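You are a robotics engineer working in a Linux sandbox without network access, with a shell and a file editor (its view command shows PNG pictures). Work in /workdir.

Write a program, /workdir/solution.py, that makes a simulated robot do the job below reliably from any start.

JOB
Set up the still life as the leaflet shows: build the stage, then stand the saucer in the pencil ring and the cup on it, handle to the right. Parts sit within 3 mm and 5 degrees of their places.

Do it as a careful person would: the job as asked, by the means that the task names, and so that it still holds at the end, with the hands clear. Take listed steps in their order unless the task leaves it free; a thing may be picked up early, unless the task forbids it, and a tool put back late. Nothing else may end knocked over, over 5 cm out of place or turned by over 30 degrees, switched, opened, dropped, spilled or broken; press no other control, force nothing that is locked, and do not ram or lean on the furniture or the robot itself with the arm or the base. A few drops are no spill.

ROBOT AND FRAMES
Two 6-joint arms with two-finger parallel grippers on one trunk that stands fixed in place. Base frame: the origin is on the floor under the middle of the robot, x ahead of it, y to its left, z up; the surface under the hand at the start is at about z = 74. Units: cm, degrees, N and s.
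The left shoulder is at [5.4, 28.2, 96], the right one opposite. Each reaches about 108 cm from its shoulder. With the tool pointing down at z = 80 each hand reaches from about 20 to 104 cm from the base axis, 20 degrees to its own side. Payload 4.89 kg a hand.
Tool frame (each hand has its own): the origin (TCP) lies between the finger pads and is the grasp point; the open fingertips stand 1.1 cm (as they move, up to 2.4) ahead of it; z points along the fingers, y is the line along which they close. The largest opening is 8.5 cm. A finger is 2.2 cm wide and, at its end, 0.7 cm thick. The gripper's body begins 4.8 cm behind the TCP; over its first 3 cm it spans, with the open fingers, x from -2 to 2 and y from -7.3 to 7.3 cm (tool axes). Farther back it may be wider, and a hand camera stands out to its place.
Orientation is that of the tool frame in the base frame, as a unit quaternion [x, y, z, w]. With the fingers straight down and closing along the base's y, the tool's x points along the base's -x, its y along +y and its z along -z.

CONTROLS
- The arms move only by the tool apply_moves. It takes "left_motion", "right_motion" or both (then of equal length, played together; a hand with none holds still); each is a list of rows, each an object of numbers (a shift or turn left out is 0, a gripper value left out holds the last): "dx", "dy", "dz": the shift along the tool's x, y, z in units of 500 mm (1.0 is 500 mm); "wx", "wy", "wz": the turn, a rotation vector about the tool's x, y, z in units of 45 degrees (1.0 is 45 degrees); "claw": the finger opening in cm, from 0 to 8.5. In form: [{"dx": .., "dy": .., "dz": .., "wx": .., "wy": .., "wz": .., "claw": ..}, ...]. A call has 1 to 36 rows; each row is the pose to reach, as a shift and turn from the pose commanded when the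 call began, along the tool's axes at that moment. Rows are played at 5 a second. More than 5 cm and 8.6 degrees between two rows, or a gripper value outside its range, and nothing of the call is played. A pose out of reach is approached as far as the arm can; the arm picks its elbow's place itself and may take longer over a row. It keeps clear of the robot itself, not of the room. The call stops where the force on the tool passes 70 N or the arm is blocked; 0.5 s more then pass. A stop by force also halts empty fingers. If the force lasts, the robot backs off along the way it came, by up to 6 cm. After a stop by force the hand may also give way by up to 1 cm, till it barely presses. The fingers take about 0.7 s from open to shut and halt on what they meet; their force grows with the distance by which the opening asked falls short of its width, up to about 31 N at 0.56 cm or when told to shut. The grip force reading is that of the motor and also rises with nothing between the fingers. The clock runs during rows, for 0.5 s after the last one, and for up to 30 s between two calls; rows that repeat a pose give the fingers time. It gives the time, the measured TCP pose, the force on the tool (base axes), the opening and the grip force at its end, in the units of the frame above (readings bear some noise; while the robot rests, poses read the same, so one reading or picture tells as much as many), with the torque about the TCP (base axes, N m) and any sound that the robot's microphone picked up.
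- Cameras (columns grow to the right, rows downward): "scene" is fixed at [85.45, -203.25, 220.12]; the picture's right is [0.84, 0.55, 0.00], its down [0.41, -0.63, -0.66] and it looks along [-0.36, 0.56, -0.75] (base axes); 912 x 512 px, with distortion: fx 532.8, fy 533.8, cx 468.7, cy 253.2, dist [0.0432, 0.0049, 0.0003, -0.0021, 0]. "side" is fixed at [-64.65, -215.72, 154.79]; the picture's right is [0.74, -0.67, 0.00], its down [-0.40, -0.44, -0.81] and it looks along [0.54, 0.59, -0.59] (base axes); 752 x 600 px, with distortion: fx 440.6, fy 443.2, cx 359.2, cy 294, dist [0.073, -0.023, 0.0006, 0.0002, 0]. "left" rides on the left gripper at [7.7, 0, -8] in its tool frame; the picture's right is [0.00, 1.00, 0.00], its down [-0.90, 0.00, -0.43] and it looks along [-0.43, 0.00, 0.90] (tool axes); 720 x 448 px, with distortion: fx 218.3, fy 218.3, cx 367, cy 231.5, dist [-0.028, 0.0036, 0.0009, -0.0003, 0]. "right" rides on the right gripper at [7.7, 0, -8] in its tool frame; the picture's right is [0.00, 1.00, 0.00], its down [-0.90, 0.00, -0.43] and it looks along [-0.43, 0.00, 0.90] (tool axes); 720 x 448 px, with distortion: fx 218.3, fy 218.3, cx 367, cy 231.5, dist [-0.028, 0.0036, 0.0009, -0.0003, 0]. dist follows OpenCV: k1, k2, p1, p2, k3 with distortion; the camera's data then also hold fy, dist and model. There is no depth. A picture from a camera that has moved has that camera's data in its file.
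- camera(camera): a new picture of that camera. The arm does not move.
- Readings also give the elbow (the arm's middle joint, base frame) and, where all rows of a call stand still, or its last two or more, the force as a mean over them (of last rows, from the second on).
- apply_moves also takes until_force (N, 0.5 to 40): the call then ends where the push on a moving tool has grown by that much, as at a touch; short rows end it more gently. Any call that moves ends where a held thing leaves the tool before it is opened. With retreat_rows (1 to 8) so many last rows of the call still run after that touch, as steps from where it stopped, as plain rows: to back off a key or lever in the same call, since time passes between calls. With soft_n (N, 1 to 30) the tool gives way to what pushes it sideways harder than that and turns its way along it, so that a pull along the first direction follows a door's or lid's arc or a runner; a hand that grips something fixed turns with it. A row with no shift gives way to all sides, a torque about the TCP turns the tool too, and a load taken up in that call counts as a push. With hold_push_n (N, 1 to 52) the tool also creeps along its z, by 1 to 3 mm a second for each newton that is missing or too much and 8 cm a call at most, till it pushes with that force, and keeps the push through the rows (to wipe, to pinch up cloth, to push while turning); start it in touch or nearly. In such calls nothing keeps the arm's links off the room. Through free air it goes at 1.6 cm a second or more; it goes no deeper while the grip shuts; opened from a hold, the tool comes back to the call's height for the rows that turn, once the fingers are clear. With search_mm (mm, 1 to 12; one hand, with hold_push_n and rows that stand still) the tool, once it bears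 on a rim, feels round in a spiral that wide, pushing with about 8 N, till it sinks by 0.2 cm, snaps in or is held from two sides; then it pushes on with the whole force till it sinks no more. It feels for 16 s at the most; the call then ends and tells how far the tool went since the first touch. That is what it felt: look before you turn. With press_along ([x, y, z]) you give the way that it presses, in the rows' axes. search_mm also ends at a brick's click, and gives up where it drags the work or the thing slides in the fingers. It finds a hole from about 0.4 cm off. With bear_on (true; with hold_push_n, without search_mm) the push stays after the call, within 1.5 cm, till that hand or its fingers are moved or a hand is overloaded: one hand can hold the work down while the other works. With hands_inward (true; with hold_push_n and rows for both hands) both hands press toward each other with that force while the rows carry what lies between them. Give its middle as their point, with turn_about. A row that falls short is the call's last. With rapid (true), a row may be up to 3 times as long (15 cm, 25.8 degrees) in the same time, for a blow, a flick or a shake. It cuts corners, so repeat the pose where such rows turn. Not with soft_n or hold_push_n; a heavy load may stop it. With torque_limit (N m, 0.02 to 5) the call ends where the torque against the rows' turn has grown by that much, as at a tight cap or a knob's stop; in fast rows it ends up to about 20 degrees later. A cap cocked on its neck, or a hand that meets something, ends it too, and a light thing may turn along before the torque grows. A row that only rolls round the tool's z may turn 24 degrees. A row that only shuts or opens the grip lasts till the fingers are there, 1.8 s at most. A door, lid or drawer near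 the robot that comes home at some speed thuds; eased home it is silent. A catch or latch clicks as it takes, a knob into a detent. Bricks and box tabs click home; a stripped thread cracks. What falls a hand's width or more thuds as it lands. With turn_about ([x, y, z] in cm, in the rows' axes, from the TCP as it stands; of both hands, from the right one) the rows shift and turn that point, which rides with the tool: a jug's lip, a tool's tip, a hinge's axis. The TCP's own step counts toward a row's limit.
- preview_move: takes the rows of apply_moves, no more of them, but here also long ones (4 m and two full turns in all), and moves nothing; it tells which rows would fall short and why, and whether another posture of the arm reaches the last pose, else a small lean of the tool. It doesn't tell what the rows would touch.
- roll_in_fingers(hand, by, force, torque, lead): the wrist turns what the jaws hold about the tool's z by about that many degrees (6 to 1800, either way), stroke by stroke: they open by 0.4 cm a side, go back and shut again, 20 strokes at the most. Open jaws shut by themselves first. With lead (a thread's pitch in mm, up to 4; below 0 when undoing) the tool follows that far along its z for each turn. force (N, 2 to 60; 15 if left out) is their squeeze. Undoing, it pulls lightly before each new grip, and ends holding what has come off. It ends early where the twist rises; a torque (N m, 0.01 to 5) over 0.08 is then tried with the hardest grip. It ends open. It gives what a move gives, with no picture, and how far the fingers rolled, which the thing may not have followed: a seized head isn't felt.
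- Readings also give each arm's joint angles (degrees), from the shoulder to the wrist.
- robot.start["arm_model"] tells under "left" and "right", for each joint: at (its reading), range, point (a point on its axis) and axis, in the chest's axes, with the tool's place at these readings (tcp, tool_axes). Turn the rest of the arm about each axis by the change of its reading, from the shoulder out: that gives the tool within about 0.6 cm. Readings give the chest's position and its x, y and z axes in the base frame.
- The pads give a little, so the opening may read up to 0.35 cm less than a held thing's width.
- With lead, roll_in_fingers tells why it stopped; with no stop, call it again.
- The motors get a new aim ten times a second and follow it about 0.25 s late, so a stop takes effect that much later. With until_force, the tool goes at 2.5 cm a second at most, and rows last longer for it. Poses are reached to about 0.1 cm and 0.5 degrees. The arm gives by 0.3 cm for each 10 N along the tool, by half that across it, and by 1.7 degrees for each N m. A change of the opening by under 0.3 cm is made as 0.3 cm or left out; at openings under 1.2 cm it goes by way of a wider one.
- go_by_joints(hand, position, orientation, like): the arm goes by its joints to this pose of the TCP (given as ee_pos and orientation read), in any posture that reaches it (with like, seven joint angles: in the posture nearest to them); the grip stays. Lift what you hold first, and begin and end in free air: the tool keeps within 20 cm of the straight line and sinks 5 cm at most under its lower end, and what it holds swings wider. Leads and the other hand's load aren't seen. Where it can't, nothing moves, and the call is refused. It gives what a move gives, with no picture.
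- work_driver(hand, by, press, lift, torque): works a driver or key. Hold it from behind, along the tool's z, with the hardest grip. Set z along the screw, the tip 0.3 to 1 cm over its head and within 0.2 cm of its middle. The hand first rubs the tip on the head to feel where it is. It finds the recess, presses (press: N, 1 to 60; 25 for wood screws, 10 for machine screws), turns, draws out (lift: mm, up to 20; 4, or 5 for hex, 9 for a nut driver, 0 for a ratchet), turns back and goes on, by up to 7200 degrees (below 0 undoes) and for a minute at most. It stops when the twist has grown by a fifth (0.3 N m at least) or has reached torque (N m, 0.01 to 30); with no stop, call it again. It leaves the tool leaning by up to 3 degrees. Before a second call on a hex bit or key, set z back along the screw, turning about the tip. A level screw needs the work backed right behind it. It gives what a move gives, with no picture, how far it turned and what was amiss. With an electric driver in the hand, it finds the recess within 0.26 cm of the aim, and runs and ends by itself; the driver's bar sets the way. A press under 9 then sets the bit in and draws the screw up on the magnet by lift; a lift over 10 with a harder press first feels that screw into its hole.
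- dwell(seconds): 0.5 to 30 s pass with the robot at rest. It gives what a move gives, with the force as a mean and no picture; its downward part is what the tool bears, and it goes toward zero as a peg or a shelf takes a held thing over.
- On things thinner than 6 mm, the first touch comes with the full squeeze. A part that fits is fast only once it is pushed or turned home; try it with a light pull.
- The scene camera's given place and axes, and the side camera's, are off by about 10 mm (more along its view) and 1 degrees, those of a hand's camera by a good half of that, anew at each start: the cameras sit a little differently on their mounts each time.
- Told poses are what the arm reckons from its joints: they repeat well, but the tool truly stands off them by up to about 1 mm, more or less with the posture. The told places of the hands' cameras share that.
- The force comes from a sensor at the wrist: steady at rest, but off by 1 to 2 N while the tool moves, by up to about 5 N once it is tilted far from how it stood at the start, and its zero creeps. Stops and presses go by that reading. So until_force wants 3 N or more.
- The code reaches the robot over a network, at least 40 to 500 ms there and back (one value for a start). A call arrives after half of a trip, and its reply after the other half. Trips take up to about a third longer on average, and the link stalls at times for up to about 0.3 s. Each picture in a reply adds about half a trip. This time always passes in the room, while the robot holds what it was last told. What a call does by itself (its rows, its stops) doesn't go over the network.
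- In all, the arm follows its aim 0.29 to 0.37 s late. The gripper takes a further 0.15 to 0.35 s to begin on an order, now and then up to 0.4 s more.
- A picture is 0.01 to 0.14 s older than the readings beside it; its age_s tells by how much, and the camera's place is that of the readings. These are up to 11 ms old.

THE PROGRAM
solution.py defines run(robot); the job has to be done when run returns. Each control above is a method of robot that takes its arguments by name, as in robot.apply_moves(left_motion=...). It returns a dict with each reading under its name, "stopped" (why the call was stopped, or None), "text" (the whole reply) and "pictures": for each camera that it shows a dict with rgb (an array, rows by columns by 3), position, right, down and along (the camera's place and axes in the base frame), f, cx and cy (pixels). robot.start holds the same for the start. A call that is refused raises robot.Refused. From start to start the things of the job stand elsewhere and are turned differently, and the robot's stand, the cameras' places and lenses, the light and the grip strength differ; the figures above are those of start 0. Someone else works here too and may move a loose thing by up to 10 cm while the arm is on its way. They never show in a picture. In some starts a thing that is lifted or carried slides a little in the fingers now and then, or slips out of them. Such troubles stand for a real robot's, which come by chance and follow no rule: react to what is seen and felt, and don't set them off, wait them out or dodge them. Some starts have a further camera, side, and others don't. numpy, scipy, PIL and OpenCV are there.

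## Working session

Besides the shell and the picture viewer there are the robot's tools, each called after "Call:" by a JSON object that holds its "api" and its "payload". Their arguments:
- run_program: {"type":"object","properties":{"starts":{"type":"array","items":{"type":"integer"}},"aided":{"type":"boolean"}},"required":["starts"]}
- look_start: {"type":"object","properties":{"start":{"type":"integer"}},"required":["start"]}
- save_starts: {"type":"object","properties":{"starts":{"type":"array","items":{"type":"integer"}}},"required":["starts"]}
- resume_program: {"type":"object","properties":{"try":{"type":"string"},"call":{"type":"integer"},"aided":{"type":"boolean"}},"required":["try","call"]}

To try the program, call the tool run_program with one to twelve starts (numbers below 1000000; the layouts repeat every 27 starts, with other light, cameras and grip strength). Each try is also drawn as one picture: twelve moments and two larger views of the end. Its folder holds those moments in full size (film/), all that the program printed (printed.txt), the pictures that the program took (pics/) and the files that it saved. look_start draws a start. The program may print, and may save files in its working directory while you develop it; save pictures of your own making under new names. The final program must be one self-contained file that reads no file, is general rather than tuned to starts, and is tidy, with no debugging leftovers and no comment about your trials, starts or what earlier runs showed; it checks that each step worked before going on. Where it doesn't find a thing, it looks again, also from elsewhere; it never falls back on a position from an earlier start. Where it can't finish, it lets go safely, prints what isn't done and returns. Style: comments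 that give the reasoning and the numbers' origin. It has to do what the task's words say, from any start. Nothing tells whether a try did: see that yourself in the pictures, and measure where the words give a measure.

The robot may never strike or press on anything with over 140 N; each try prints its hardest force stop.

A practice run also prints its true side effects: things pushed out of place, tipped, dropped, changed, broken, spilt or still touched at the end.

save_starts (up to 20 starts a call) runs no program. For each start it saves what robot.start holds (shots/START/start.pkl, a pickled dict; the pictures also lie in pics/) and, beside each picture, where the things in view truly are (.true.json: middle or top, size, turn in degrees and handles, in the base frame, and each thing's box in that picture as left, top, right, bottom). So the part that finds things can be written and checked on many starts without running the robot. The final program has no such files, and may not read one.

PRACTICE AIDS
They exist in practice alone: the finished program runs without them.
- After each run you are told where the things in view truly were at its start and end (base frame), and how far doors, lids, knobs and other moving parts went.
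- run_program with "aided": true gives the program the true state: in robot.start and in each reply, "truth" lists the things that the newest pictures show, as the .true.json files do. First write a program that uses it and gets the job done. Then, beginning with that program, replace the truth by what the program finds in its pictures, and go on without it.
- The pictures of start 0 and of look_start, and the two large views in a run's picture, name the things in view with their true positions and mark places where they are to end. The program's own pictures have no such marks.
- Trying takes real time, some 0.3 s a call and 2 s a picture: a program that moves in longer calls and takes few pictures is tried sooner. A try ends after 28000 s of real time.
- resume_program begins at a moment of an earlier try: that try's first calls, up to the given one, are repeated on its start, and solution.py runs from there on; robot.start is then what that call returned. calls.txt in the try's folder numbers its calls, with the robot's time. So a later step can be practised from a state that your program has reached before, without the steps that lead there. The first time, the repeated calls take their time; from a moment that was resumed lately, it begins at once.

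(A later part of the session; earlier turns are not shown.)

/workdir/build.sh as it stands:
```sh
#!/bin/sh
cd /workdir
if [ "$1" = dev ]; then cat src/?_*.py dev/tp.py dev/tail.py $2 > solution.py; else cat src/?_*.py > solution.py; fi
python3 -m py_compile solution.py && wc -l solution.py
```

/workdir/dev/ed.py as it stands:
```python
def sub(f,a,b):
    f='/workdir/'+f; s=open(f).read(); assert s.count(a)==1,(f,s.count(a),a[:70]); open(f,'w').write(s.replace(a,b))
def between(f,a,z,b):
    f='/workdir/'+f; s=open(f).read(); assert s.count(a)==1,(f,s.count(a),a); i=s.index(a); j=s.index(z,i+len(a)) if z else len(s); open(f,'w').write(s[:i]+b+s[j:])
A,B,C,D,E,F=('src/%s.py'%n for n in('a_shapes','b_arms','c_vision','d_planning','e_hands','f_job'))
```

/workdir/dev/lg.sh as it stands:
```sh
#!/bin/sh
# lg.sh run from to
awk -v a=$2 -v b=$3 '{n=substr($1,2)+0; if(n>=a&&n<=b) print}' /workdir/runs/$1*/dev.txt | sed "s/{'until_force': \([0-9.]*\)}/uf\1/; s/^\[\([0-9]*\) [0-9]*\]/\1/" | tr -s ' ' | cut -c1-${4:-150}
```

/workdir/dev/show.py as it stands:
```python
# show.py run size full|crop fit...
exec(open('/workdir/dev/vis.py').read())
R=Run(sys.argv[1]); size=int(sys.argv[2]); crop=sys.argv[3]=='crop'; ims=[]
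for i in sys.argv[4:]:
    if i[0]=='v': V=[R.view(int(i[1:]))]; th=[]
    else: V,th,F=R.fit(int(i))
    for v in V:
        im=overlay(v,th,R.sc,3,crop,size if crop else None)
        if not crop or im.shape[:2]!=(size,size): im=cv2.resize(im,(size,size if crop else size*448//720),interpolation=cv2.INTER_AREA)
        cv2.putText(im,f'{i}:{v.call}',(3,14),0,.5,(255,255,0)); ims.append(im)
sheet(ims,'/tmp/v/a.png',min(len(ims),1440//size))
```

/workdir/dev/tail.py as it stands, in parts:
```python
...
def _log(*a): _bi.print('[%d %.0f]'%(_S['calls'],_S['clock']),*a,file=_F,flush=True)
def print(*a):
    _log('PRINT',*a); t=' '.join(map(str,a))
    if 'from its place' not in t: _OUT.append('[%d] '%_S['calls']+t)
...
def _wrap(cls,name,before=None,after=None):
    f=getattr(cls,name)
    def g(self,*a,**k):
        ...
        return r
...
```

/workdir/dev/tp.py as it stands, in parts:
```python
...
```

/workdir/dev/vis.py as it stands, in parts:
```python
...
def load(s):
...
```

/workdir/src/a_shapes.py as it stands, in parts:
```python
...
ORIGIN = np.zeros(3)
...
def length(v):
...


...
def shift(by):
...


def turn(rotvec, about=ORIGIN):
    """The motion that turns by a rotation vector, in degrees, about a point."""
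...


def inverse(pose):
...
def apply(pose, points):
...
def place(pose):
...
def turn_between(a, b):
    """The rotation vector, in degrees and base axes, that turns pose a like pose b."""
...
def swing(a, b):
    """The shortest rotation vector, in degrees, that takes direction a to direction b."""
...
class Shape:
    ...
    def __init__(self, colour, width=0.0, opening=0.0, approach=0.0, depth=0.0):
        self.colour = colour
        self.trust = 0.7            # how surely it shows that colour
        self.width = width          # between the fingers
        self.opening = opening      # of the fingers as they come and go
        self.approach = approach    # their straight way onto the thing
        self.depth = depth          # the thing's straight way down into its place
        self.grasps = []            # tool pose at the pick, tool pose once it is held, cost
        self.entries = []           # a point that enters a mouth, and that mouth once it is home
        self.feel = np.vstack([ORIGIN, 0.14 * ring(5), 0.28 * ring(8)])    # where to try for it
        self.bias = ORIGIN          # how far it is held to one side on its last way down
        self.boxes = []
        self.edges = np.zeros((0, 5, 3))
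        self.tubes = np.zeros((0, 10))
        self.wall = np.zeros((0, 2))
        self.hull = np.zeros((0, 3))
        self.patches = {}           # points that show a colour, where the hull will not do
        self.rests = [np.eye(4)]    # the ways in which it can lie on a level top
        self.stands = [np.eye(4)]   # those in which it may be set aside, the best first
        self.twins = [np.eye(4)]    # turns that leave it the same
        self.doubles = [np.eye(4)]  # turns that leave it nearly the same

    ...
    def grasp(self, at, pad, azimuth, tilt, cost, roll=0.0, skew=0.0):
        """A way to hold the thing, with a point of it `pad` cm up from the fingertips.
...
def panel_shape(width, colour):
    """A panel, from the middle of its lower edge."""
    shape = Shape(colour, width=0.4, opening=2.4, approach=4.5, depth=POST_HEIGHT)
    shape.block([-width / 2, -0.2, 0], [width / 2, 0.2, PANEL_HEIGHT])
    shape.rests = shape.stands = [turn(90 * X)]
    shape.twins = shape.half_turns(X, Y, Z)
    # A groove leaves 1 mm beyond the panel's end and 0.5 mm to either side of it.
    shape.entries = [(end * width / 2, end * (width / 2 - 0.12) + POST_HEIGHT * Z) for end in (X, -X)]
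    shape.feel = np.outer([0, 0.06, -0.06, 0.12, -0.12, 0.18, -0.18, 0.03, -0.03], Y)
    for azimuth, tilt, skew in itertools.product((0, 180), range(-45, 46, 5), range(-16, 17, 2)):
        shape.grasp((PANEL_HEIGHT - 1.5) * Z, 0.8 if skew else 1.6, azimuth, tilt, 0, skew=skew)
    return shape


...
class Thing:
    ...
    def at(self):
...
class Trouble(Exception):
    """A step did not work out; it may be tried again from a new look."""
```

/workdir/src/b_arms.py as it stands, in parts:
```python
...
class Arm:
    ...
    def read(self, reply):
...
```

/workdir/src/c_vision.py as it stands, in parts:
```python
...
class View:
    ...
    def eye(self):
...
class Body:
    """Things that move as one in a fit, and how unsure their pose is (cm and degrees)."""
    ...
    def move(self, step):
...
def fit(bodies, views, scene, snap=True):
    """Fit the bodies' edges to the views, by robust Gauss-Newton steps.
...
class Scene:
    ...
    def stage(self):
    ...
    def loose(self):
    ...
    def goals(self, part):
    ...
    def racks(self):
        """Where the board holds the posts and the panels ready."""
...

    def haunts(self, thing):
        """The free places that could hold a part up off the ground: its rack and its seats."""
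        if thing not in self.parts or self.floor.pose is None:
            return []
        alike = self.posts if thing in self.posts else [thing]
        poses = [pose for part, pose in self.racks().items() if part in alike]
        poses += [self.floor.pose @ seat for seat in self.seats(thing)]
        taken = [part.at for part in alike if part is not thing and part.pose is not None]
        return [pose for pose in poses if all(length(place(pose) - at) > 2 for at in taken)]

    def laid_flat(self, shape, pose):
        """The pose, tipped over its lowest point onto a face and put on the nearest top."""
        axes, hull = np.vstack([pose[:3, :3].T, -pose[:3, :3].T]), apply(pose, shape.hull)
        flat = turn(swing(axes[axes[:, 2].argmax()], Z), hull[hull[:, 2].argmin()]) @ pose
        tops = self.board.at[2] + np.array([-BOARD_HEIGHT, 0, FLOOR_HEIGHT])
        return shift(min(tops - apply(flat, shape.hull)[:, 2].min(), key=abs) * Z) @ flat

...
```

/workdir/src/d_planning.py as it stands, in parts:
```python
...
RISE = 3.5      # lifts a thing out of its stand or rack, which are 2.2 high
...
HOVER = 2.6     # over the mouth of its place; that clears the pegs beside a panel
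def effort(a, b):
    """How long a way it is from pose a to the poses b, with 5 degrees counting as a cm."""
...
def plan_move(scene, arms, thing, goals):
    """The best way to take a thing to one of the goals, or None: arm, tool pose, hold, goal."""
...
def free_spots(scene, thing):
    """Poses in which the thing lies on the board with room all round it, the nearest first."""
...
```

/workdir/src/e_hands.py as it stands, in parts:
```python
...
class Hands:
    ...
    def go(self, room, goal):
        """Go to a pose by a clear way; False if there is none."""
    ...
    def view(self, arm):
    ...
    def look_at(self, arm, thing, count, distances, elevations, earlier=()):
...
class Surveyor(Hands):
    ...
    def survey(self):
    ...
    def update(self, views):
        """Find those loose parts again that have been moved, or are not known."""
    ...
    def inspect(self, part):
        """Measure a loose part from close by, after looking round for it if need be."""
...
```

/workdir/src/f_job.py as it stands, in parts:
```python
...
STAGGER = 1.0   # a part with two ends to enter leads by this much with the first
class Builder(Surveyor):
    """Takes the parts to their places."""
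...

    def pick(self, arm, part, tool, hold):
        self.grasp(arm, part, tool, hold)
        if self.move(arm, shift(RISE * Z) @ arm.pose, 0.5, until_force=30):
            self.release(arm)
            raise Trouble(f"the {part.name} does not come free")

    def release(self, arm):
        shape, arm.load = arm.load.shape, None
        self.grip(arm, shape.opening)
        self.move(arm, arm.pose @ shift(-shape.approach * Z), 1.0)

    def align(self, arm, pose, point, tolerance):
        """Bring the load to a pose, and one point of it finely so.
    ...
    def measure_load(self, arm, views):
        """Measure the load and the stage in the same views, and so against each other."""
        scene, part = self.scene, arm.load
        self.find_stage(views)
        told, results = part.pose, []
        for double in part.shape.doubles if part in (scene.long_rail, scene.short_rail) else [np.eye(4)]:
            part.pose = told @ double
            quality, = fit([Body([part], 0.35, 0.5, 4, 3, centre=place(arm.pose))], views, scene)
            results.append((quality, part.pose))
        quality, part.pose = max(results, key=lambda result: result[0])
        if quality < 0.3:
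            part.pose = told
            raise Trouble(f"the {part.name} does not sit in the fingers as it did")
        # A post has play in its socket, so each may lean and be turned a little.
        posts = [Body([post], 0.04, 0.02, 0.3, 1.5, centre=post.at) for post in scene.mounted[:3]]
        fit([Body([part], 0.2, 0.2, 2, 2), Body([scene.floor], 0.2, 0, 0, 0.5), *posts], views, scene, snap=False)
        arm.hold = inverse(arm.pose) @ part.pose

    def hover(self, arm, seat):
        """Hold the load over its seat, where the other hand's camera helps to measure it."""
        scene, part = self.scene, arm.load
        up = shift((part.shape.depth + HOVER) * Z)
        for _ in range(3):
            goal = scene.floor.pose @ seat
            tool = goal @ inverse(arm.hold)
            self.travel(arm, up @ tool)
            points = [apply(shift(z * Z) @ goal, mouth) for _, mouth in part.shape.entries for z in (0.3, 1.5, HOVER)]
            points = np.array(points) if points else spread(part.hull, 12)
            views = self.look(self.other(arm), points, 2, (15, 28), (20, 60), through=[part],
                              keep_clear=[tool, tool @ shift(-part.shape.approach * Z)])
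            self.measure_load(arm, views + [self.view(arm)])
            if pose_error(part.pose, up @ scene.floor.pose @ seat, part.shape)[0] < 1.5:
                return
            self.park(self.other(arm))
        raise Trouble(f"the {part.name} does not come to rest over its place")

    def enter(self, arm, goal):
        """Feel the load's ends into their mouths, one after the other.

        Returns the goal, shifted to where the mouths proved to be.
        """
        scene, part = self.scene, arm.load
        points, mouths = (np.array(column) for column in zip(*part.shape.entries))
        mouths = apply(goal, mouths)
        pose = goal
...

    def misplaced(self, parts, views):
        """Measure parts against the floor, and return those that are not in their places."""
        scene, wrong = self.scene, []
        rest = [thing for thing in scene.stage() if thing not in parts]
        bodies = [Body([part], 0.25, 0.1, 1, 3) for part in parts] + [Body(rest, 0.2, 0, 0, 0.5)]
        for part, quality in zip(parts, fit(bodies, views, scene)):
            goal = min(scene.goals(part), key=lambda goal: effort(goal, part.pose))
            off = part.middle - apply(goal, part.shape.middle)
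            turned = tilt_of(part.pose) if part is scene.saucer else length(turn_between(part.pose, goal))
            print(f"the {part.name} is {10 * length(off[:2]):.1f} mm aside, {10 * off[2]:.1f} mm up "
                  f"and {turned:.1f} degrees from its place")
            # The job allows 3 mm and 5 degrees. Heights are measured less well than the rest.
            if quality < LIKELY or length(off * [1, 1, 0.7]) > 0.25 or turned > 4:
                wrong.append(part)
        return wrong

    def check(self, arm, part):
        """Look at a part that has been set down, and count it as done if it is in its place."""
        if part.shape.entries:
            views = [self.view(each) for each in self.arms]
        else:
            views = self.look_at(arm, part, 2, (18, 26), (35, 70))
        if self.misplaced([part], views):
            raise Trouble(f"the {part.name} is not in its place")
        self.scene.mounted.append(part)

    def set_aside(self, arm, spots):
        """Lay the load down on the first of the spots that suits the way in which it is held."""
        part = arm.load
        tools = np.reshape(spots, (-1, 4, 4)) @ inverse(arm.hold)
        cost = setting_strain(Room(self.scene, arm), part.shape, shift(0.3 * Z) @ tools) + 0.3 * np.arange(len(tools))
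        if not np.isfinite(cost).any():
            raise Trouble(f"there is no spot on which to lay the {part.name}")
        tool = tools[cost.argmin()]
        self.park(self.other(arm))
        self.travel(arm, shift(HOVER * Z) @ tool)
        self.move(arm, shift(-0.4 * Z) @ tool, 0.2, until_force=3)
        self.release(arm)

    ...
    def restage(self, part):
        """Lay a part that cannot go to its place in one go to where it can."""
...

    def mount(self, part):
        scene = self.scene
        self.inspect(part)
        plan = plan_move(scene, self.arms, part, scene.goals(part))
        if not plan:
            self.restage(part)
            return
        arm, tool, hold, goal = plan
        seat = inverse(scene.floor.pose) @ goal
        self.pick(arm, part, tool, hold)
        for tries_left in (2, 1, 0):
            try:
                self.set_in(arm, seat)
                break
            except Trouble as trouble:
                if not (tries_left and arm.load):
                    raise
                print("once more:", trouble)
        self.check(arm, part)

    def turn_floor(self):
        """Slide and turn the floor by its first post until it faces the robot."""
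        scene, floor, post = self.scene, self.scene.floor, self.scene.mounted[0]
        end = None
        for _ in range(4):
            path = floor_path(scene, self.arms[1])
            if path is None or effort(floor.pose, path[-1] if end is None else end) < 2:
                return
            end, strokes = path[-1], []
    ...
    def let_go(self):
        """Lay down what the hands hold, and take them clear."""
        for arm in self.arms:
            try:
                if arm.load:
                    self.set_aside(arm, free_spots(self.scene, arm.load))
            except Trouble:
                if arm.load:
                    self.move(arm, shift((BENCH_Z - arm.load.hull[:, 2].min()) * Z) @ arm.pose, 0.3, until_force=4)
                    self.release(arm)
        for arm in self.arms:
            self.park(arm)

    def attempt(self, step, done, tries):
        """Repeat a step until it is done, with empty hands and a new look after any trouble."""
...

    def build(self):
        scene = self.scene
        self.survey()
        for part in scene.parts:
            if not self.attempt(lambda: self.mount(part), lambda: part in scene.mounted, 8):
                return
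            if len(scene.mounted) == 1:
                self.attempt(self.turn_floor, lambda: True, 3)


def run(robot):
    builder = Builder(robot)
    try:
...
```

```bash
cd /workdir && cat > /tmp/e1.py <<'E'
exec(open('/workdir/dev/ed.py').read())
sub(A,"""        self.bias = ORIGIN          # how""","""        self.tap = 0.35             # how deep into the mouth such a try goes
        self.bias = ORIGIN          # how""")
sub(A,"""0.03, -0.03], Y)
""","""0.03, -0.03], Y)
    shape.tap = 0.6     # it gives in the fingers before a miss is felt
""")
between(C,"    def haunts(self, thing):","    def laid_flat",'''    def vacant(self, thing, poses):
        """Those of the poses at which no other post stands."""
        taken = [post.at for post in self.posts if post is not thing and post.pose is not None]
        return [pose for pose in poses if all(length(place(pose) - at) > 2 for at in taken)]

    def free_racks(self, thing):
        alike = self.posts if thing in self.posts else [thing]
        return self.vacant(thing, [pose for part, pose in self.racks().items() if part in alike])

    def haunts(self, thing):
        """The free places that could hold a part up off the ground: its rack and its seats."""
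        if thing not in self.parts or self.floor.pose is None:
            return []
        seats = [self.floor.pose @ seat for seat in self.seats(thing)]
        return self.free_racks(thing) + self.vacant(thing, seats)

''')
between(F,"    def pick(self","    def release",'''    def pick(self, arm, part, tool, hold):
        """Take a part and lift it straight up, out of its rack or its seat."""
        seated = effort(part.pose, np.array(self.scene.goals(part))).min() < 3
        self.grasp(arm, part, tool, hold)
        rise = max(RISE, seated * (part.shape.depth + HOVER))
        if self.move(arm, shift(rise * Z) @ arm.pose, 0.5, until_force=30):
            self.release(arm)
            raise Trouble(f"the {part.name} does not come free")

''')
between(F,"        told, results = part.pose, []","        # A post has play",'''        is_rail = part in (scene.long_rail, scene.short_rail)
        best, pose = 0.3, None
        # It may have turned in the fingers, and a rail may have been taken end for end.
        for pivot in (0, 8, -8, 16, -16, 24, -24):
            for double in part.shape.doubles if is_rail else [np.eye(4)]:
                part.pose = arm.pose @ turn(pivot * Y) @ arm.hold @ double
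                quality, = fit([Body([part], 0.35, 0.5, 4, 3, centre=place(arm.pose))], views, scene)
                if quality > best + 0.1 * bool(pivot):
                    best, pose = quality, part.pose
            if best > 0.45:
                break
        part.pose = arm.pose @ arm.hold if pose is None else pose
        if pose is None:
            raise Trouble(f"the {part.name} does not sit in the fingers as it did")
''')
sub(F,"    def hover(self, arm, seat):",'''    def measure_give(self, arm):
        """Measure how far a push has slid and turned the load between the fingers' pads."""
        scene, part = self.scene, arm.load
        bodies = [Body([part], 0.05, 0.1, 2, 0, centre=place(arm.pose)), Body(scene.stage(), 0, 0, 0, 0)]
        fit(bodies, [self.view(each) for each in self.arms], scene)
        give = inverse(arm.pose) @ part.pose @ inverse(arm.hold)
        arm.hold = shift(place(give) * [1, 0, 1]) @ turn(turn_between(np.eye(4), give) * Y) @ arm.hold

    def hover(self, arm, seat):''')
between(F,"    def enter(self","    def misplaced",'''    def mouths(self, part, goal):
        """Where a part's ends have to enter; a mouth on a post leans along with that post."""
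        scene = self.scene
        mouths = apply(goal, [mouth for _, mouth in part.shape.entries])
        for mouth in () if part in scene.posts else mouths:
            post = min(scene.posts, key=lambda post: length(post.at - mouth))
            upright = min(scene.goals(post), key=lambda pose: effort(pose, post.pose))
            mouth[:] = apply(post.pose @ inverse(upright), mouth)
        return mouths

    def meets(self, arm, tool, step, free):
        """Move slowly to a pose; whether the load then bears on something that it did not before.

        The readings wander by 2 N and 0.2 N m, while a panel turns in the fingers under 3.4 N and
        0.3 N m. Their sum tells the two apart.
        """
        stopped = self.move(arm, tool, step, until_force=4)
        force, torque = free
        return bool(stopped) or (arm.force - force)[2] + 10 * length(arm.torque - torque) > 4.8

    def back_out(self, arm, goal, reason):
        """Lift the load straight out of its seat."""
        part = arm.load
        rise = goal[2, 3] + part.shape.depth + HOVER - part.at[2]
        self.move(arm, shift(rise * Z) @ arm.pose, 0.5)
        raise Trouble(f"the {part.name} {reason}")

    def enter(self, arm, goal):
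        """Feel the load's ends into their mouths, one after the other, and level it.

        Returns the goal, shifted to where the mouths proved to be.
        """
        shape, mouths = arm.load.shape, self.mouths(arm.load, goal)
        points = [point for point, _ in shape.entries]
        pose, found, free = goal, ORIGIN, None
        if len(points) > 1:
            span = goal[:3, :3] @ (points[1] - points[0])
            pose = turn(swing(span, mouths[1] - mouths[0] + STAGGER * Z)) @ goal
        tolerance = np.array([0.06, 0.03 if shape.width < 1 else 0.06])     # 60 % of the play
        for point, mouth in zip(points, mouths):
            for found in found + shape.feel @ goal[:3, :3].T:
                pose = shift(mouth + found + 0.3 * Z - apply(pose, point)) @ pose
                self.align(arm, pose, point, tolerance)
                start, free = arm.pose, free or (arm.force, arm.torque)
                if not self.meets(arm, shift(-(0.3 + shape.tap) * Z) @ start, 0.1, free):
                    break
                self.move(arm, start, 0.3)
                if len(points) > 1:
                    self.measure_give(arm)
            else:
                self.back_out(arm, goal, "does not go in")
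        goal = shift(found) @ goal @ shift(shape.bias)
        tool = shift((shape.depth - 0.9) * Z) @ goal @ inverse(arm.hold)
        if self.move(arm, tool, 0.2, until_force=15) or (arm.force - free[0])[2] > 4:
            self.back_out(arm, goal, "binds")
        return goal

    def set_in(self, arm, seat):
        """Take the load to a seat on the floor, lower it until it is home, and let go."""
        scene, part = self.scene, arm.load
        self.hover(arm, seat)
        goal = scene.floor.pose @ seat
        if part.shape.entries:
            goal = self.enter(arm, goal)
        else:
            self.align(arm, shift(0.7 * Z) @ goal, ORIGIN, 0.04)
        # Fast to just over home, then slowly, since a stop takes effect 0.3 s late.
        for left, step, force in ((0.7, 0.5, 12), (-0.35, 0.1, 8 if part.shape.entries else 3)):
            down = part.at[2] - goal[2, 3] - left
            if down > 0.1 and self.move(arm, shift(-down * Z) @ arm.pose, step, until_force=force):
                break
        # What stops only a little early has mostly slid down in the fingers; the check will tell.
        if part.at[2] - goal[2, 3] > 1.5:
            self.back_out(arm, goal, "does not go home")
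        self.release(arm)

''')
between(F,"    def check(self","    def set_aside",'''    def check(self, arm, part):
        """Look at a part that has been set down, and count it as done if it is in its place."""
        scene = self.scene
        doubtful = [scene.saucer, part] if part is scene.cup else [part]
        # A wooden part can only be in or out, which shows from where the hands are.
        if part.shape.entries:
            doubtful = self.misplaced(doubtful, [self.view(each) for each in self.arms])
        views = []
        while doubtful and len(views) < 4:
            more = self.look_at(arm, part, 2, (18, 26), (35, 70), views)
            if not more:
                break
            views += more
            doubtful = self.misplaced(doubtful, views)
        scene.mounted = [each for each in (*scene.mounted, part) if each not in doubtful]
        if scene.saucer in doubtful and scene.cup in scene.mounted:
            scene.mounted.remove(scene.cup)
        if doubtful:
            raise Trouble(f"the {doubtful[0].name} is not in its place")

''')
between(F,"    def mount(self","    def turn_floor",'''    def mount(self, part):
        """Take a part to its place, or else a step nearer to that."""
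        scene, cup = self.scene, self.scene.cup
        self.inspect(part)
        if part is scene.saucer and cup.pose is not None and length(cup.middle - part.middle) < 5:
            self.inspect(cup)
            self.restage(cup)
            return
        plan = plan_move(scene, self.arms, part, scene.goals(part))
        if not plan:
            self.restage(part)
            return
        arm, tool, hold, goal = plan
        seat = inverse(scene.floor.pose) @ goal
        self.pick(arm, part, tool, hold)
        for tries_left in reversed(range(5)):
            try:
                self.set_in(arm, seat)
                break
            except Trouble as trouble:
                if not (tries_left and arm.load):
                    raise
                print("once more:", trouble)
        self.check(arm, part)

''')
sub(F,"self.set_aside(arm, free_spots(self.scene, arm.load))","self.set_aside(arm, self.scene.free_racks(arm.load) + free_spots(self.scene, arm.load))")
between(F,"    def build(self","def run",'''    def build(self):
        """Go through the leaflet's steps; one that has come undone is done again first."""
        scene = self.scene
        self.survey()
        for count in range(1, len(scene.parts) + 1):
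            if not self.attempt(lambda: self.mount(scene.loose()[0]), lambda: len(scene.mounted) == count, 8):
                return
            if count == 1:
                self.attempt(self.turn_floor, lambda: True, 3)


''')
E
python3 /tmp/e1.py && cat > /tmp/force.py <<'E'

_wrap(Builder,'measure_give',before=lambda s,arm:_S.update(h=arm.hold),after=lambda s,r,arm:_log('give',place(arm.hold@inverse(_S['h'])),turn_between(_S['h'],arm.hold)))
_ps=panel_shape
def panel_shape(w,c):
    s=_ps(w,c); s.feel=np.outer([0.14,0.2,0.08,0.02,-0.04,-0.1],Y) if c=='orange' else s.feel
    if c!='orange': s.entries=[s.entries[0],(s.entries[1][0],s.entries[1][1]+0.13*Y)]
    return s
_m=Builder.mount
def _mm(s,p):
    if p is s.scene.long_rail: raise RuntimeError('stop')
    _m(s,p)
Builder.mount=_mm
E
sed -i 's/s.feel=np.outer(\[0.14,0.2,0.08,0.02,-0.04,-0.1\],Y) if c==.orange. else s.feel/s.entries=[(p,m+0.13*Y*(c=="orange")) for p,m in s.entries]/' /tmp/force.py && ./build.sh dev /tmp/force.py
```

```text
2232 solution.py
```

Call:
{"api": "run_program", "payload": {"starts": [17,18,20], "aided": true}}

```text
start 17: the program ran to its end; ended at 812 s after 363 calls; force stops 0; side effects: none; picture: runs/015_start17/film.png
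truly, at the start (base frame, cm): stage floor middle [84.2, 2.8, 76.2], turned 140.0 degrees; grooved post middle [89.0, 39.0, 84.9], turned -87.0 degrees; grooved post middle [89.3, 32.0, 84.9], turned -87.0 degrees; grooved post middle [89.6, 25.0, 84.9], turned -87.0 degrees; orange back panel middle [94.9, -30.8, 82.6], turned -87.0 degrees; black side panel middle [74.9, 19.1, 82.6], turned 3.0 degrees; long cap rail middle [87.6, -30.2, 75.9], turned -87.0 degrees; short cap rail middle [77.1, 39.7, 75.9], turned 38.0 degrees; small saucer middle [66.0, -23.1, 76.2], turned -68.0 degrees; small coffee cup middle [80.7, -35.2, 77.8], turned 174.0 degrees
truly, at the end (base frame, cm): stage floor middle [73.8, 1.1, 76.2], turned -87.0 degrees; grooved post middle [65.6, 10.5, 84.9], turned -87.0 degrees; grooved post middle [81.1, 11.3, 84.9], turned -87.0 degrees; grooved post middle [82.1, -8.2, 84.9], turned 3.0 degrees; orange back panel middle [81.6, 1.6, 84.6], turned -87.0 degrees; black side panel middle [73.4, 10.9, 84.6], turned 3.0 degrees; long cap rail middle [87.6, -30.2, 75.9], turned -87.0 degrees; short cap rail middle [77.1, 39.7, 75.9], turned 38.0 degrees; small saucer middle [66.1, -23.1, 76.2], turned -68.0 degrees; small coffee cup middle [80.7, -35.2, 77.8], turned 174.0 degrees; still life work board middle [80.8, -0.4, 75.7], turned -87.0 degrees; green painting t-shirt middle [111.2, 1.3, 78.4], its own corners (two of the hem, then the upper outer ends) [[101.8, 0.5, 74.3], [112.2, 3.2, 74.2], [103.1, -11.6, 75.2], [104.3, 7.2, 74.1]], the middle of its top edge [122.2, -1.9, 74.4], 12% lying open
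[199] once more: the post does not go in
[246] trouble: the post has slipped out of the fingers
[363] (most recent call last):
  File "solution.py", line 2217, in run
    try: _run(_Robot(robot))
         ~~~~^^^^^^^^^^^^^^^
  File "solution.py", line 2127, in run
    builder.build()
    ~~~~~~~~~~~~~^^
  File "solution.py", line 2118, in build
    if not self.attempt(lambda: self.mount(scene.loose()[0]), lambda: len(scene.mounted) == count, 8):
           ~~~~~~~~~~~~^^^^^^^^^^^^^^^^^^^^^^^^^^^^^^^^^^^^^^^^^^^^^^^^^^^^^^^^^^^^^^^^^^^^^^^^^^^^^^
  File "solution.py", line 2105, in attempt
    step()
    ~~~~^^
  File "solution.py", line 2118, in <lambda>
    if not self.attempt(lambda: self.mount(scene.loose()[0]), lambda: len(scene.mounted) == count, 8):
                                ~~~~~~~~~~^^^^^^^^^^^^^^^^^^
  File "solution.py", line 2230, in _mm
    if p is s.scene.long_rail: raise RuntimeError('stop')
                               ^^^^^^^^^^^^^^^^^^^^^^^^^^
RuntimeError: stop

calls 363 pics 73 cpu 32

start 18: the program ran to its end; ended at 571 s after 218 calls; force stops 0; side effects: none; picture: runs/015_start18/film.png
truly, at the start (base frame, cm): stage floor middle [78.8, 6.7, 76.2], turned 179.0 degrees; grooved post middle [92.1, 38.2, 84.9], turned -92.0 degrees; grooved post middle [91.8, 31.2, 84.9], turned -92.0 degrees; grooved post middle [91.6, 24.2, 84.9], turned -92.0 degrees; orange back panel middle [92.4, -31.9, 82.6], turned -92.0 degrees; black side panel middle [76.4, 19.5, 82.6], turned -2.0 degrees; long cap rail middle [85.2, -35.5, 75.9], turned -111.0 degrees; short cap rail middle [75.4, 33.2, 75.9], turned 153.0 degrees; small saucer middle [69.8, -19.6, 76.2], turned 138.0 degrees; small coffee cup middle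 [72.2, -37.7, 77.8], turned 4.0 degrees
truly, at the end (base frame, cm): stage floor middle [75.1, 2.5, 76.2], turned -93.0 degrees; grooved post middle [82.4, -7.7, 84.9], turned -93.0 degrees; grooved post middle [83.3, 11.9, 84.9], turned -93.0 degrees; grooved post middle [67.7, 12.6, 84.9], turned -2.0 degrees; orange back panel middle [82.9, 2.0, 84.6], turned -93.0 degrees; black side panel middle [75.6, 12.3, 84.6], turned -3.0 degrees; long cap rail middle [85.2, -35.5, 75.9], turned -111.0 degrees; short cap rail middle [75.4, 33.2, 75.9], turned 153.0 degrees; small saucer middle [69.8, -19.6, 76.2], turned 138.0 degrees; small coffee cup middle [72.2, -37.7, 77.8], turned 4.0 degrees; still life work board middle [80.7, -0.5, 75.7], turned -92.0 degrees; green painting t-shirt middle [111.2, 1.2, 78.4], its own corners (two of the hem, then the upper outer ends) [[101.8, 0.4, 74.3], [112.2, 3.1, 74.2], [103.1, -11.7, 75.2], [104.3, 7.2, 74.1]], the middle of its top edge [122.2, -2.0, 74.4], 12% lying open; still life leaflet middle [113.1, 34.2, 87.3], turned -88.0 degrees
[218] (most recent call last):
  File "solution.py", line 2217, in run
    try: _run(_Robot(robot))
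         ~~~~^^^^^^^^^^^^^^^
  File "solution.py", line 2127, in run
    builder.build()
    ~~~~~~~~~~~~~^^
  File "solution.py", line 2118, in build
    if not self.attempt(lambda: self.mount(scene.loose()[0]), lambda: len(scene.mounted) == count, 8):
           ~~~~~~~~~~~~^^^^^^^^^^^^^^^^^^^^^^^^^^^^^^^^^^^^^^^^^^^^^^^^^^^^^^^^^^^^^^^^^^^^^^^^^^^^^^
  File "solution.py", line 2105, in attempt
    step()
    ~~~~^^
  File "solution.py", line 2118, in <lambda>
    if not self.attempt(lambda: self.mount(scene.loose()[0]), lambda: len(scene.mounted) == count, 8):
                                ~~~~~~~~~~^^^^^^^^^^^^^^^^^^
  File "solution.py", line 2230, in _mm
    if p is s.scene.long_rail: raise RuntimeError('stop')
                               ^^^^^^^^^^^^^^^^^^^^^^^^^^
RuntimeError: stop

calls 218 pics 59 cpu 22

start 20: the program ran to its end; ended at 564 s after 228 calls; force stops 0; side effects: none; picture: runs/015_start20/film.png
truly, at the start (base frame, cm): stage floor middle [84.5, -0.4, 76.2], turned 179.0 degrees; grooved post middle [89.4, 35.5, 84.9], turned -89.0 degrees; grooved post middle [89.5, 28.5, 84.9], turned -89.0 degrees; grooved post middle [89.6, 21.5, 84.9], turned -89.0 degrees; orange back panel middle [93.2, -34.4, 82.6], turned -89.0 degrees; black side panel middle [74.7, 16.0, 82.6], turned 1.0 degrees; long cap rail middle [86.0, -33.5, 75.9], turned -89.0 degrees; short cap rail middle [78.9, 34.4, 75.9], turned 21.0 degrees; small saucer middle [73.3, -26.2, 76.2], turned -89.0 degrees; small coffee cup middle [74.5, -42.1, 77.8], turned 118.0 degrees
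truly, at the end (base frame, cm): stage floor middle [76.1, -3.3, 76.2], turned -88.0 degrees; grooved post middle [67.9, 6.2, 84.9], turned -87.0 degrees; grooved post middle [83.5, 6.8, 84.9], turned -88.0 degrees; grooved post middle [84.2, -12.8, 84.9], turned 2.0 degrees; orange back panel middle [83.9, -3.0, 84.6], turned -88.0 degrees; black side panel middle [75.8, 6.5, 84.6], turned 2.0 degrees; long cap rail middle [86.0, -33.5, 75.9], turned -89.0 degrees; short cap rail middle [78.9, 34.4, 75.9], turned 21.0 degrees; small saucer middle [73.3, -26.2, 76.2], turned -89.0 degrees; small coffee cup middle [74.5, -42.1, 77.8], turned 118.0 degrees; still life work board middle [80.0, -3.6, 75.7], turned -89.0 degrees; green painting t-shirt middle [111.2, -3.7, 78.4], its own corners (two of the hem, then the upper outer ends) [[101.8, -4.5, 74.3], [112.2, -1.8, 74.2], [103.1, -16.6, 75.2], [104.3, 2.2, 74.1]], the middle of its top edge [122.2, -6.9, 74.4], 12% lying open
[228] (most recent call last):
  File "solution.py", line 2217, in run
    try: _run(_Robot(robot))
         ~~~~^^^^^^^^^^^^^^^
  File "solution.py", line 2127, in run
    builder.build()
    ~~~~~~~~~~~~~^^
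  File "solution.py", line 2118, in build
    if not self.attempt(lambda: self.mount(scene.loose()[0]), lambda: len(scene.mounted) == count, 8):
           ~~~~~~~~~~~~^^^^^^^^^^^^^^^^^^^^^^^^^^^^^^^^^^^^^^^^^^^^^^^^^^^^^^^^^^^^^^^^^^^^^^^^^^^^^^
  File "solution.py", line 2105, in attempt
    step()
    ~~~~^^
  File "solution.py", line 2118, in <lambda>
    if not self.attempt(lambda: self.mount(scene.loose()[0]), lambda: len(scene.mounted) == count, 8):
                                ~~~~~~~~~~^^^^^^^^^^^^^^^^^^
  File "solution.py", line 2230, in _mm
    if p is s.scene.long_rail: raise RuntimeError('stop')
                               ^^^^^^^^^^^^^^^^^^^^^^^^^^
RuntimeError: stop

calls 228 pics 57 cpu 23
```

```bash
cd /workdir && dev/lg.sh 015_start17 140 262 150 | grep -v "^.* aligned" | cut -c1-135 | awk 'NR<22 || NR>30'; grep -h give runs/015*/dev.txt
```

```text
141 l 9 uf4 [81.43 11.83 93.3 ] F [0.4 0.8 1.2] T [ 0.09 -0.1 0.02] gap 2.4 stopped in row 4 (left hand): the force on the tool changed
153 l 9 uf4 [81.34 11.91 92.79] F [0.2 0.3 0.8] T [ 0. -0.01 0. ] gap 2.4 stopped in row 4 (left hand): the force on the tool changed 
157 l 9 uf4 [81.71 11.54 92.78] F [0. 0.5 0.6] T [0.01 0.01 0.04] gap 2.4 stopped in row 7 (left hand): the force on the tool changed 
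168 l 9 uf4 [81.66 11.87 92.66] F [0.2 0.4 1.4] T [-0.02 -0.03 0.01] gap 2.4 stopped in row 9 (left hand): the force on the tool change
172 l 9 uf4 [81.7 12.05 92.69] F [ 0.2 -0.4 1.4] T [-0.04 0.04 0.02] gap 2.4 stopped in row 8 (left hand): the force on the tool change
177 l 9 uf4 [81.46 12.24 92.86] F [ 1.6 -0.5 0.4] T [-0.03 -0.18 0.09] gap 2.4 stopped in row 7 (left hand): the force on the tool chan
183 l 9 uf4 [81.25 12.14 92.94] F [ 0.6 -0.1 1.2] T [ 0.15 -0.07 0.23] gap 2.4 stopped in row 7 (left hand): the force on the tool chan
188 l 9 uf4 [81.1 12.11 92.89] F [1.4 0.2 1.3] T [ 0. -0.22 0.09] gap 2.4 stopped in row 5 (left hand): the force on the tool changed 
192 l 9 uf4 [81.2 11.7 92.68] F [-0.7 0.6 1.3] T [0.03 0. 0.03] gap 2.4 stopped in row 8 (left hand): the force on the tool changed 
197 l 9 uf4 [81.42 11.61 92.96] F [-1.1 0.2 0.1] T [-0.04 0.11 0.02] gap 2.4 stopped in row 5 (left hand): the force on the tool change
199 PRINT once more: the post does not go in
205 fit#42 [202, 204, 205] [0.78] floor err [0.07 0.06 0.04] [ 0. 0. -0.2]
205 fit#43 [202, 204, 205] [0.58] post1 err [0.09 0. 1.25] [ 0.2 1.1 -0.1]
205 fit#44 [202, 204, 205] [0.57 0.8 0.66] post1 err [0.09 0.01 1.26] [ 0.3 1.1 -0.2] floor err [0.06 0.06 0.04] [ 0. 0. -0.2]
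207 l 9 uf4 [81.14 11.72 94.11] F [0.2 0. 1.4] T [-0.01 0.08 0. ] gap 2.4 stopped in row 4 (left hand): the force on the tool changed 
210 l 9 uf4 [81.32 11.71 94.07] F [0.4 0.4 1.2] T [ 0.03 -0.02 0.01] gap 2.4 stopped in row 5 (left hand): the force on the tool change
214 l 9 uf4 [81.28 12.11 93.11] F [-3. -0.7 23.4] T [-0.05 0.42 0.01] gap 2.4 
217 l 9 uf4 [81.1 11.94 93.09] F [0.5 0.3 0.9] T [-0.02 0.01 0.02] gap 2.4 stopped in row 4 (left hand): the force on the tool changed 
221 l 9 uf4 [81.05 11.85 93.11] F [0.1 0.4 1.1] T [-0.01 0. 0. ] gap 2.4 stopped in row 5 (left hand): the force on the tool changed 
227 l 9 uf4 [81.04 11.76 92.63] F [ 0.4 -0.3 0.4] T [ 0.04 -0.04 0.01] gap 2.4 
228 l 5 uf15 [81.03 11.68 91.99] F [ 1.8 -0.6 0.1] T [ 0. -0.17 0. ] gap 2.4 
244 l 4 0 [89.11 38.87 90.67] F [ 0.3 -0.2 -0.4] T [0.06 0.02 0. ] gap 2.4 
245 l 9 uf30 [89.12 38.89 94.11] F [ 0.2 0.1 -1.9] T [ 0.08 0.02 -0.01] gap 2.4 
246 l 24 [70.82 25.49 99.58] F [ 0.2 0.1 -0.8] T [0.03 0.05 0. ] gap 0.0 stopped in row 10 (left hand): the held thing left the tool;
246 PRINT trouble: the post has slipped out of the fingers
255 fit#47 [250, 251, 254, 255] [0.64] board err [0.04 0.1 0.04] [-0. 0. -0.4]
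255 seek#48 post [250, 251, 254, 255] 0.19 post2 err [ 0.64 0.67 -0.6 ] [ 15.8 -7.1 -42.8]
255 === mount post
259 seek#49 post [258, 259] 0.4 post2 err [ 0.53 0.46 -0.14] [ 4.2 -1.1 -12.4]
[311 699] give [-0.01 -0.    0.04] [-0.    0.14  0.  ]
[317 708] give [-0.03 -0.    0.01] [-0.    0.67  0.  ]
[161 434] give [ 0.1  0.  -0. ] [ 0.   -0.79 -0.  ]
[168 444] give [0.02 0.   0.01] [ 0.   -0.79 -0.  ]
[205 516] give [0.02 0.   0.05] [ 0.    0.04 -0.  ]
```

```bash
cd /workdir && dev/lg.sh 015_start17 112 141 170 | head -12; python3 dev/show.py 015_start17 460 crop 41 44
```

```text
118 fit#39 [115, 117, 118] [0.78] floor err [0.03 0.04 0.04] [ 0. 0. -0.2]
118 fit#40 [115, 117, 118] [0.56] post1 err [0.01 0.06 2.11] [0.1 0.6 0. ]
118 fit#41 [115, 117, 118] [0.57 0.77 0.73] post1 err [0. 0.07 2.07] [0.1 0.5 0. ] floor err [0.03 0.04 0.04] [ 0. 0. -0.2]
119 aligned [-0.01 -0.01 0.18] at [81.43 11.41 77.54]
120 l 9 uf4 [81.44 11.92 93.28] F [-0.5 0.5 1.8] T [-0.06 0.07 0.01] gap 2.4 stopped in row 5 (left hand): the force on the tool changed 
123 aligned [-0. 0.02 0.18] at [81.52 11.3 77.54]
124 l 9 uf4 [81.54 11.73 93.29] F [-0.1 1.3 1.4] T [0.01 0.1 0. ] gap 2.4 stopped in row 3 (left hand): the force on the tool changed 
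128 aligned [0.01 0.05 0.2 ] at [81.57 11.46 77.54]
129 l 9 uf4 [81.65 12.16 93.3 ] F [-0.1 -0.8 1.7] T [-0.16 -0.01 0.01] gap 2.4 stopped in row 4 (left hand): the force on the tool changed 
135 aligned [-0.05 0.03 0.16] at [81.43 11.55 77.54]
136 l 9 uf4 [81.3 11.87 93.27] F [2.2 0.3 1.5] T [-0.03 -0.29 0.03] gap 2.4 stopped in row 5 (left hand): the force on the tool changed 
140 aligned [ 0.02 -0.06 0.19] at [81.3 11.45 77.54]
```

View /tmp/v/a.png

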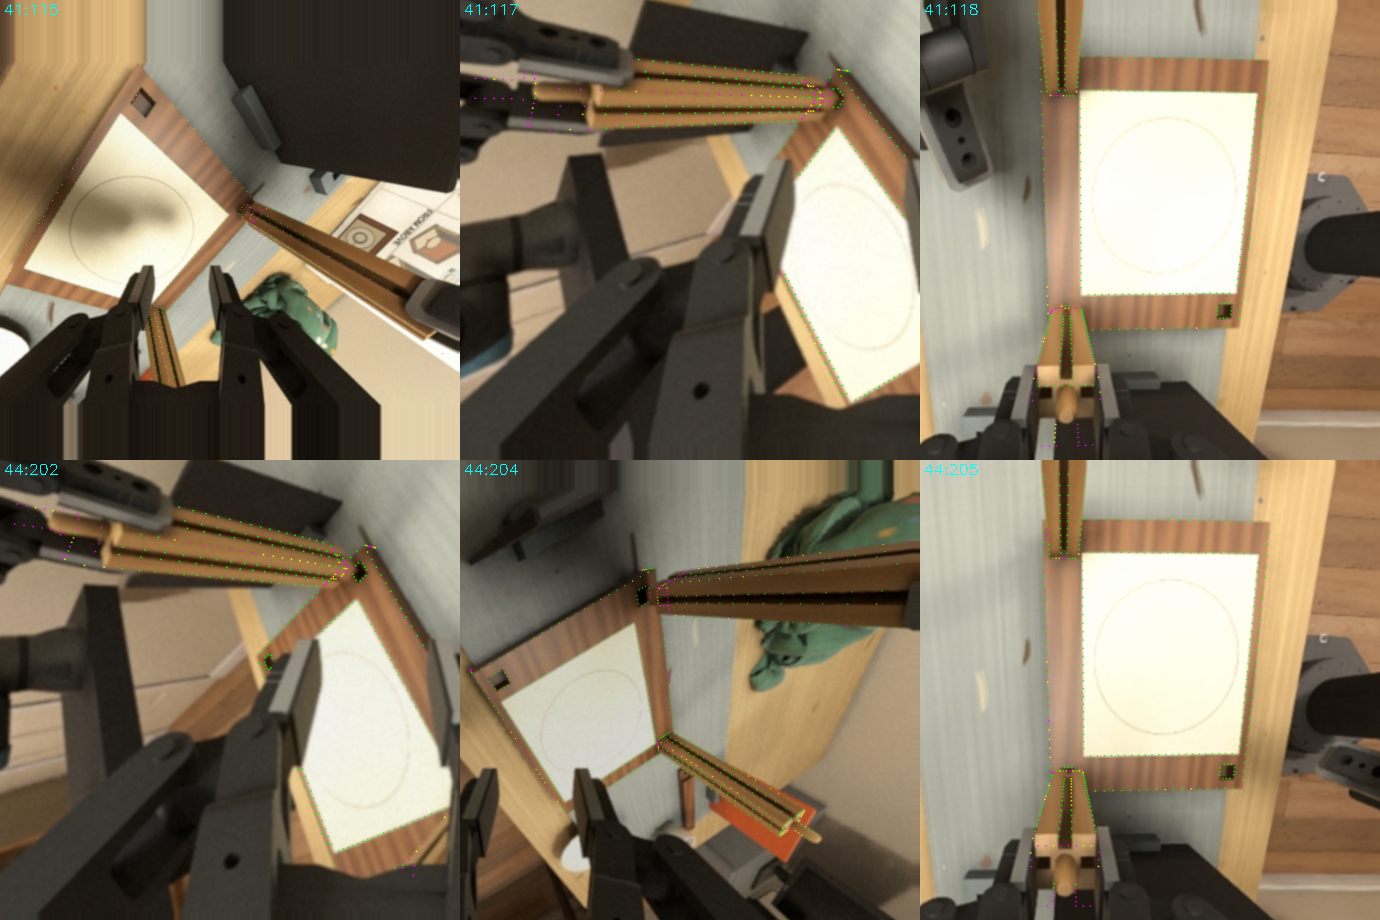

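```bash
cd /workdir && cat dev/vis.py dev/slid.py; dev/lg.sh 015_start17 100 112 170
```

```text
import pickle,time,sys,glob
for f in sorted(glob.glob('/workdir/src/[abcd]_*.py')): exec(compile(open(f).read(),f,'exec'))
exec(open('/workdir/dev/tp.py').read())
np.set_printoptions(precision=2,suppress=True,linewidth=170)
def mkthings():
    c=Scene()
    return c,dict(board=c.board,floor=c.floor,post0=c.posts[0],post1=c.posts[1],post2=c.posts[2],orange=c.back_panel,black=c.side_panel,long=c.long_rail,short=c.short_rail,saucer=c.saucer,cup=c.cup)
def load(s):
    d=pickle.load(open(f'/workdir/runs/009_start{s}/log.pkl','rb'))
    for p in d['start']['pictures'].values(): p['rgb']=np.zeros((448,720,3))
    P={};tl={}
    for T in [d['start']['truth']]+[e['truth'] for e in d['log']]:
        q=truth_poses(T); tl.update(truth_tilts(T))
        if 'post2' not in q: q={k:v for k,v in q.items() if not k.startswith('post')}
        P.update(q)
    arms={n:Arm(n,d['start']) for n in('left','right')}; V=[]
    for e in d['log']:
        for n in arms: arms[n].pose,arms[n].gap=e['arms'][n]
        p=e['pic']; p['rgb']=cv2.imdecode(p['png'],1)
        v=View(arms[e['hand']],arms['left' if e['hand']=='right' else 'right'],p); v.tag=e['tag']; V.append(v)
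    return arms,V,P,tl
def overlay(view,things,scene,scale=2,crop=True,size=None):
    im=cv2.resize(view.rgb[:,:,::-1].astype(np.uint8),None,fx=scale,fy=scale,interpolation=cv2.INTER_CUBIC); allp=[]
    for e in edges_of([t for t in things if t.pose is not None],[view],scene,2):
        off,m=e.nearest(1.); px=(view.pixels(e.point)+.5)*scale-.5; allp.append(px)
        for p,o,mm,k in zip(px,off,m,e.kind):
            g=mm*np.exp(-.5*o*o)/(.4 if k==CREASE else 1)
            cv2.circle(im,(int(p[0]*16),int(p[1]*16)),18,(0,255,0) if g>.5 else (0,255,255) if g>.2 else (255,0,255),-1,cv2.LINE_AA,4)
    if crop and allp:
        p=np.vstack(allp); c=(p.min(0)+p.max(0))/2; h=np.ptp(p,axis=0).max()/2+10*scale
        im=cv2.getRectSubPix(im,(int(2*h),int(2*h)),(float(int(c[0]))+(.5 if int(2*h)%2==0 else 0),float(int(c[1]))+(.5 if int(2*h)%2==0 else 0)))
    if size: im=cv2.resize(im,(size,size),interpolation=cv2.INTER_AREA)
    return im
def sheet(ims,out,cols):
    ims=list(ims)+[ims[0]*0]*(-len(ims)%cols)
    cv2.imwrite(out,np.vstack([np.hstack(ims[i:i+cols]) for i in range(0,len(ims),cols)]))
def err(t,P):
    if t.pose is None: return None
    g=pose_error(t.pose,P,t.shape)[1]
    return np.r_[t.middle-apply(g,t.shape.middle),turn_between(g,t.pose)]
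import json,os
class Run:
    def __init__(s,name):
        s.dir=glob.glob(f'/workdir/runs/{name}')[0] if glob.glob(f'/workdir/runs/{name}') else glob.glob(f'/workdir/runs/{name}*')[0]; s.L=pickle.load(open(s.dir+'/log.pkl','rb'))
        for p in s.L['start']['pictures'].values(): p['rgb']=np.zeros((448,720,3))
        s.arms={n:Arm(n,s.L['start']) for n in('left','right')}; s.sc,s.T=mkthings(); s.T['bench']=s.sc.bench
        s.V={v['call']:v for v in s.L['views']}
        fs=sorted((f[:-4] for f in glob.glob(s.dir+'/pics/*.png') if not os.path.basename(f).startswith('000')),key=lambda f:int(os.path.basename(f).split('_')[0])); s.files={v['call']:f for v,f in zip(s.L['views'],fs)}
    def set(s,st):
        for k,p in st['poses'].items(): s.T[k].pose=p
        s.sc.backdrop.pose=s.sc.board.pose; s.sc.mounted=[s.T[k] for k in st['mounted']]
        if st['bench']:
            h=st['bench'][0][1]; s.sc.bench.shape=Shape('bench'); s.sc.bench.shape.block([-h[0],-h[1],-4],[h[0],h[1],0],edges=False)
        for n,a in st['arms'].items():
            A=s.arms[n]; A.pose,A.gap,A.mount,A.grey,A.hold=a['pose'],a['gap'],a['mount'],a['grey'],a['hold']; A.load=s.T[a['load'][0]] if a['load'] else None
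    def view(s,c):
        st=s.V[c]; s.set(st); h=st['hand']; f=s.files[c]; assert f.endswith(h)
        p=json.load(open(f+'.json')); p['rgb']=cv2.imread(f+'.png')[:,:,::-1]
        v=View(s.arms[h],s.arms['left' if h=='right' else 'right'],p); v.call=c; return v
    def fit(s,i,when='after'):
        F=s.L['fits'][i]; V=[s.view(c) for c in F['views']]; s.set(F[when]); return V,[s.T[k] for b in F['bodies'] for k in b[0]],F
exec(open('/workdir/dev/vis.py').read())
for d in sorted(glob.glob('/workdir/runs/'+sys.argv[1]+'*')):
    R=Run(os.path.basename(d)); o=[]
    for F in R.L['fits']:
        if any(a['load'] for a in F['after']['arms'].values()) and len(F['bodies'])>1 and F['bodies'][1][0]==['floor']:
            k=F['bodies'][0][0][0]; a=[a for a in F['after']['arms'].values() if a['load']][0]
            M=inverse(a['pose'])@F['after']['poses'][k]@inverse(a['hold']); s=apply(M,1.5*Z)-1.5*Z; r=turn_between(np.eye(4),M)
            if length(s)>.3 or length(r)>3: o.append(f"{F['after']['call']} {k} {s.round(1)} {r.round()}")
    print(os.path.basename(d),'; '.join(o))
101 l 16 uf8 [89.3 32.13 90.67] F [0.3 0.4 0.5] T [-0.05 0.04 0.01] gap 4.0 
102 l 4 0 [89.3 32.13 90.69] F [0.5 0.4 0.5] T [-0.03 0.04 0.03] gap 2.4 
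103 l 9 uf30 [89.31 32.15 94.14] F [1.4 0. 0.2] T [ 0.01 -0.17 0.02] gap 2.4 
110 fit#36 [106, 109, 110] [0.79] floor err [0.07 0.03 0.04] [ 0. 0. -0.2]
110 fit#37 [106, 109, 110] [0.55] post1 err [ 0.09 -0.38 2.34] [10.8 -0.1 -0.1]
110 fit#38 [106, 109, 110] [0.54 0.81 0.69] post1 err [ 0.09 -0.38 2.36] [10.9 -0.2 0. ] floor err [0.06 0.04 0.04] [ 0. 0. -0.2]
```

```bash
cd /workdir && python3 dev/slid.py 015_start17; python3 dev/show.py 015_start17 460 crop 38
```

```text
015_start17 110 post1 [ 0.1 -0.   0.3] [  1. -11.   0.]; 118 post1 [-0.1  0.   0.4] [-0.  0. -1.]
```

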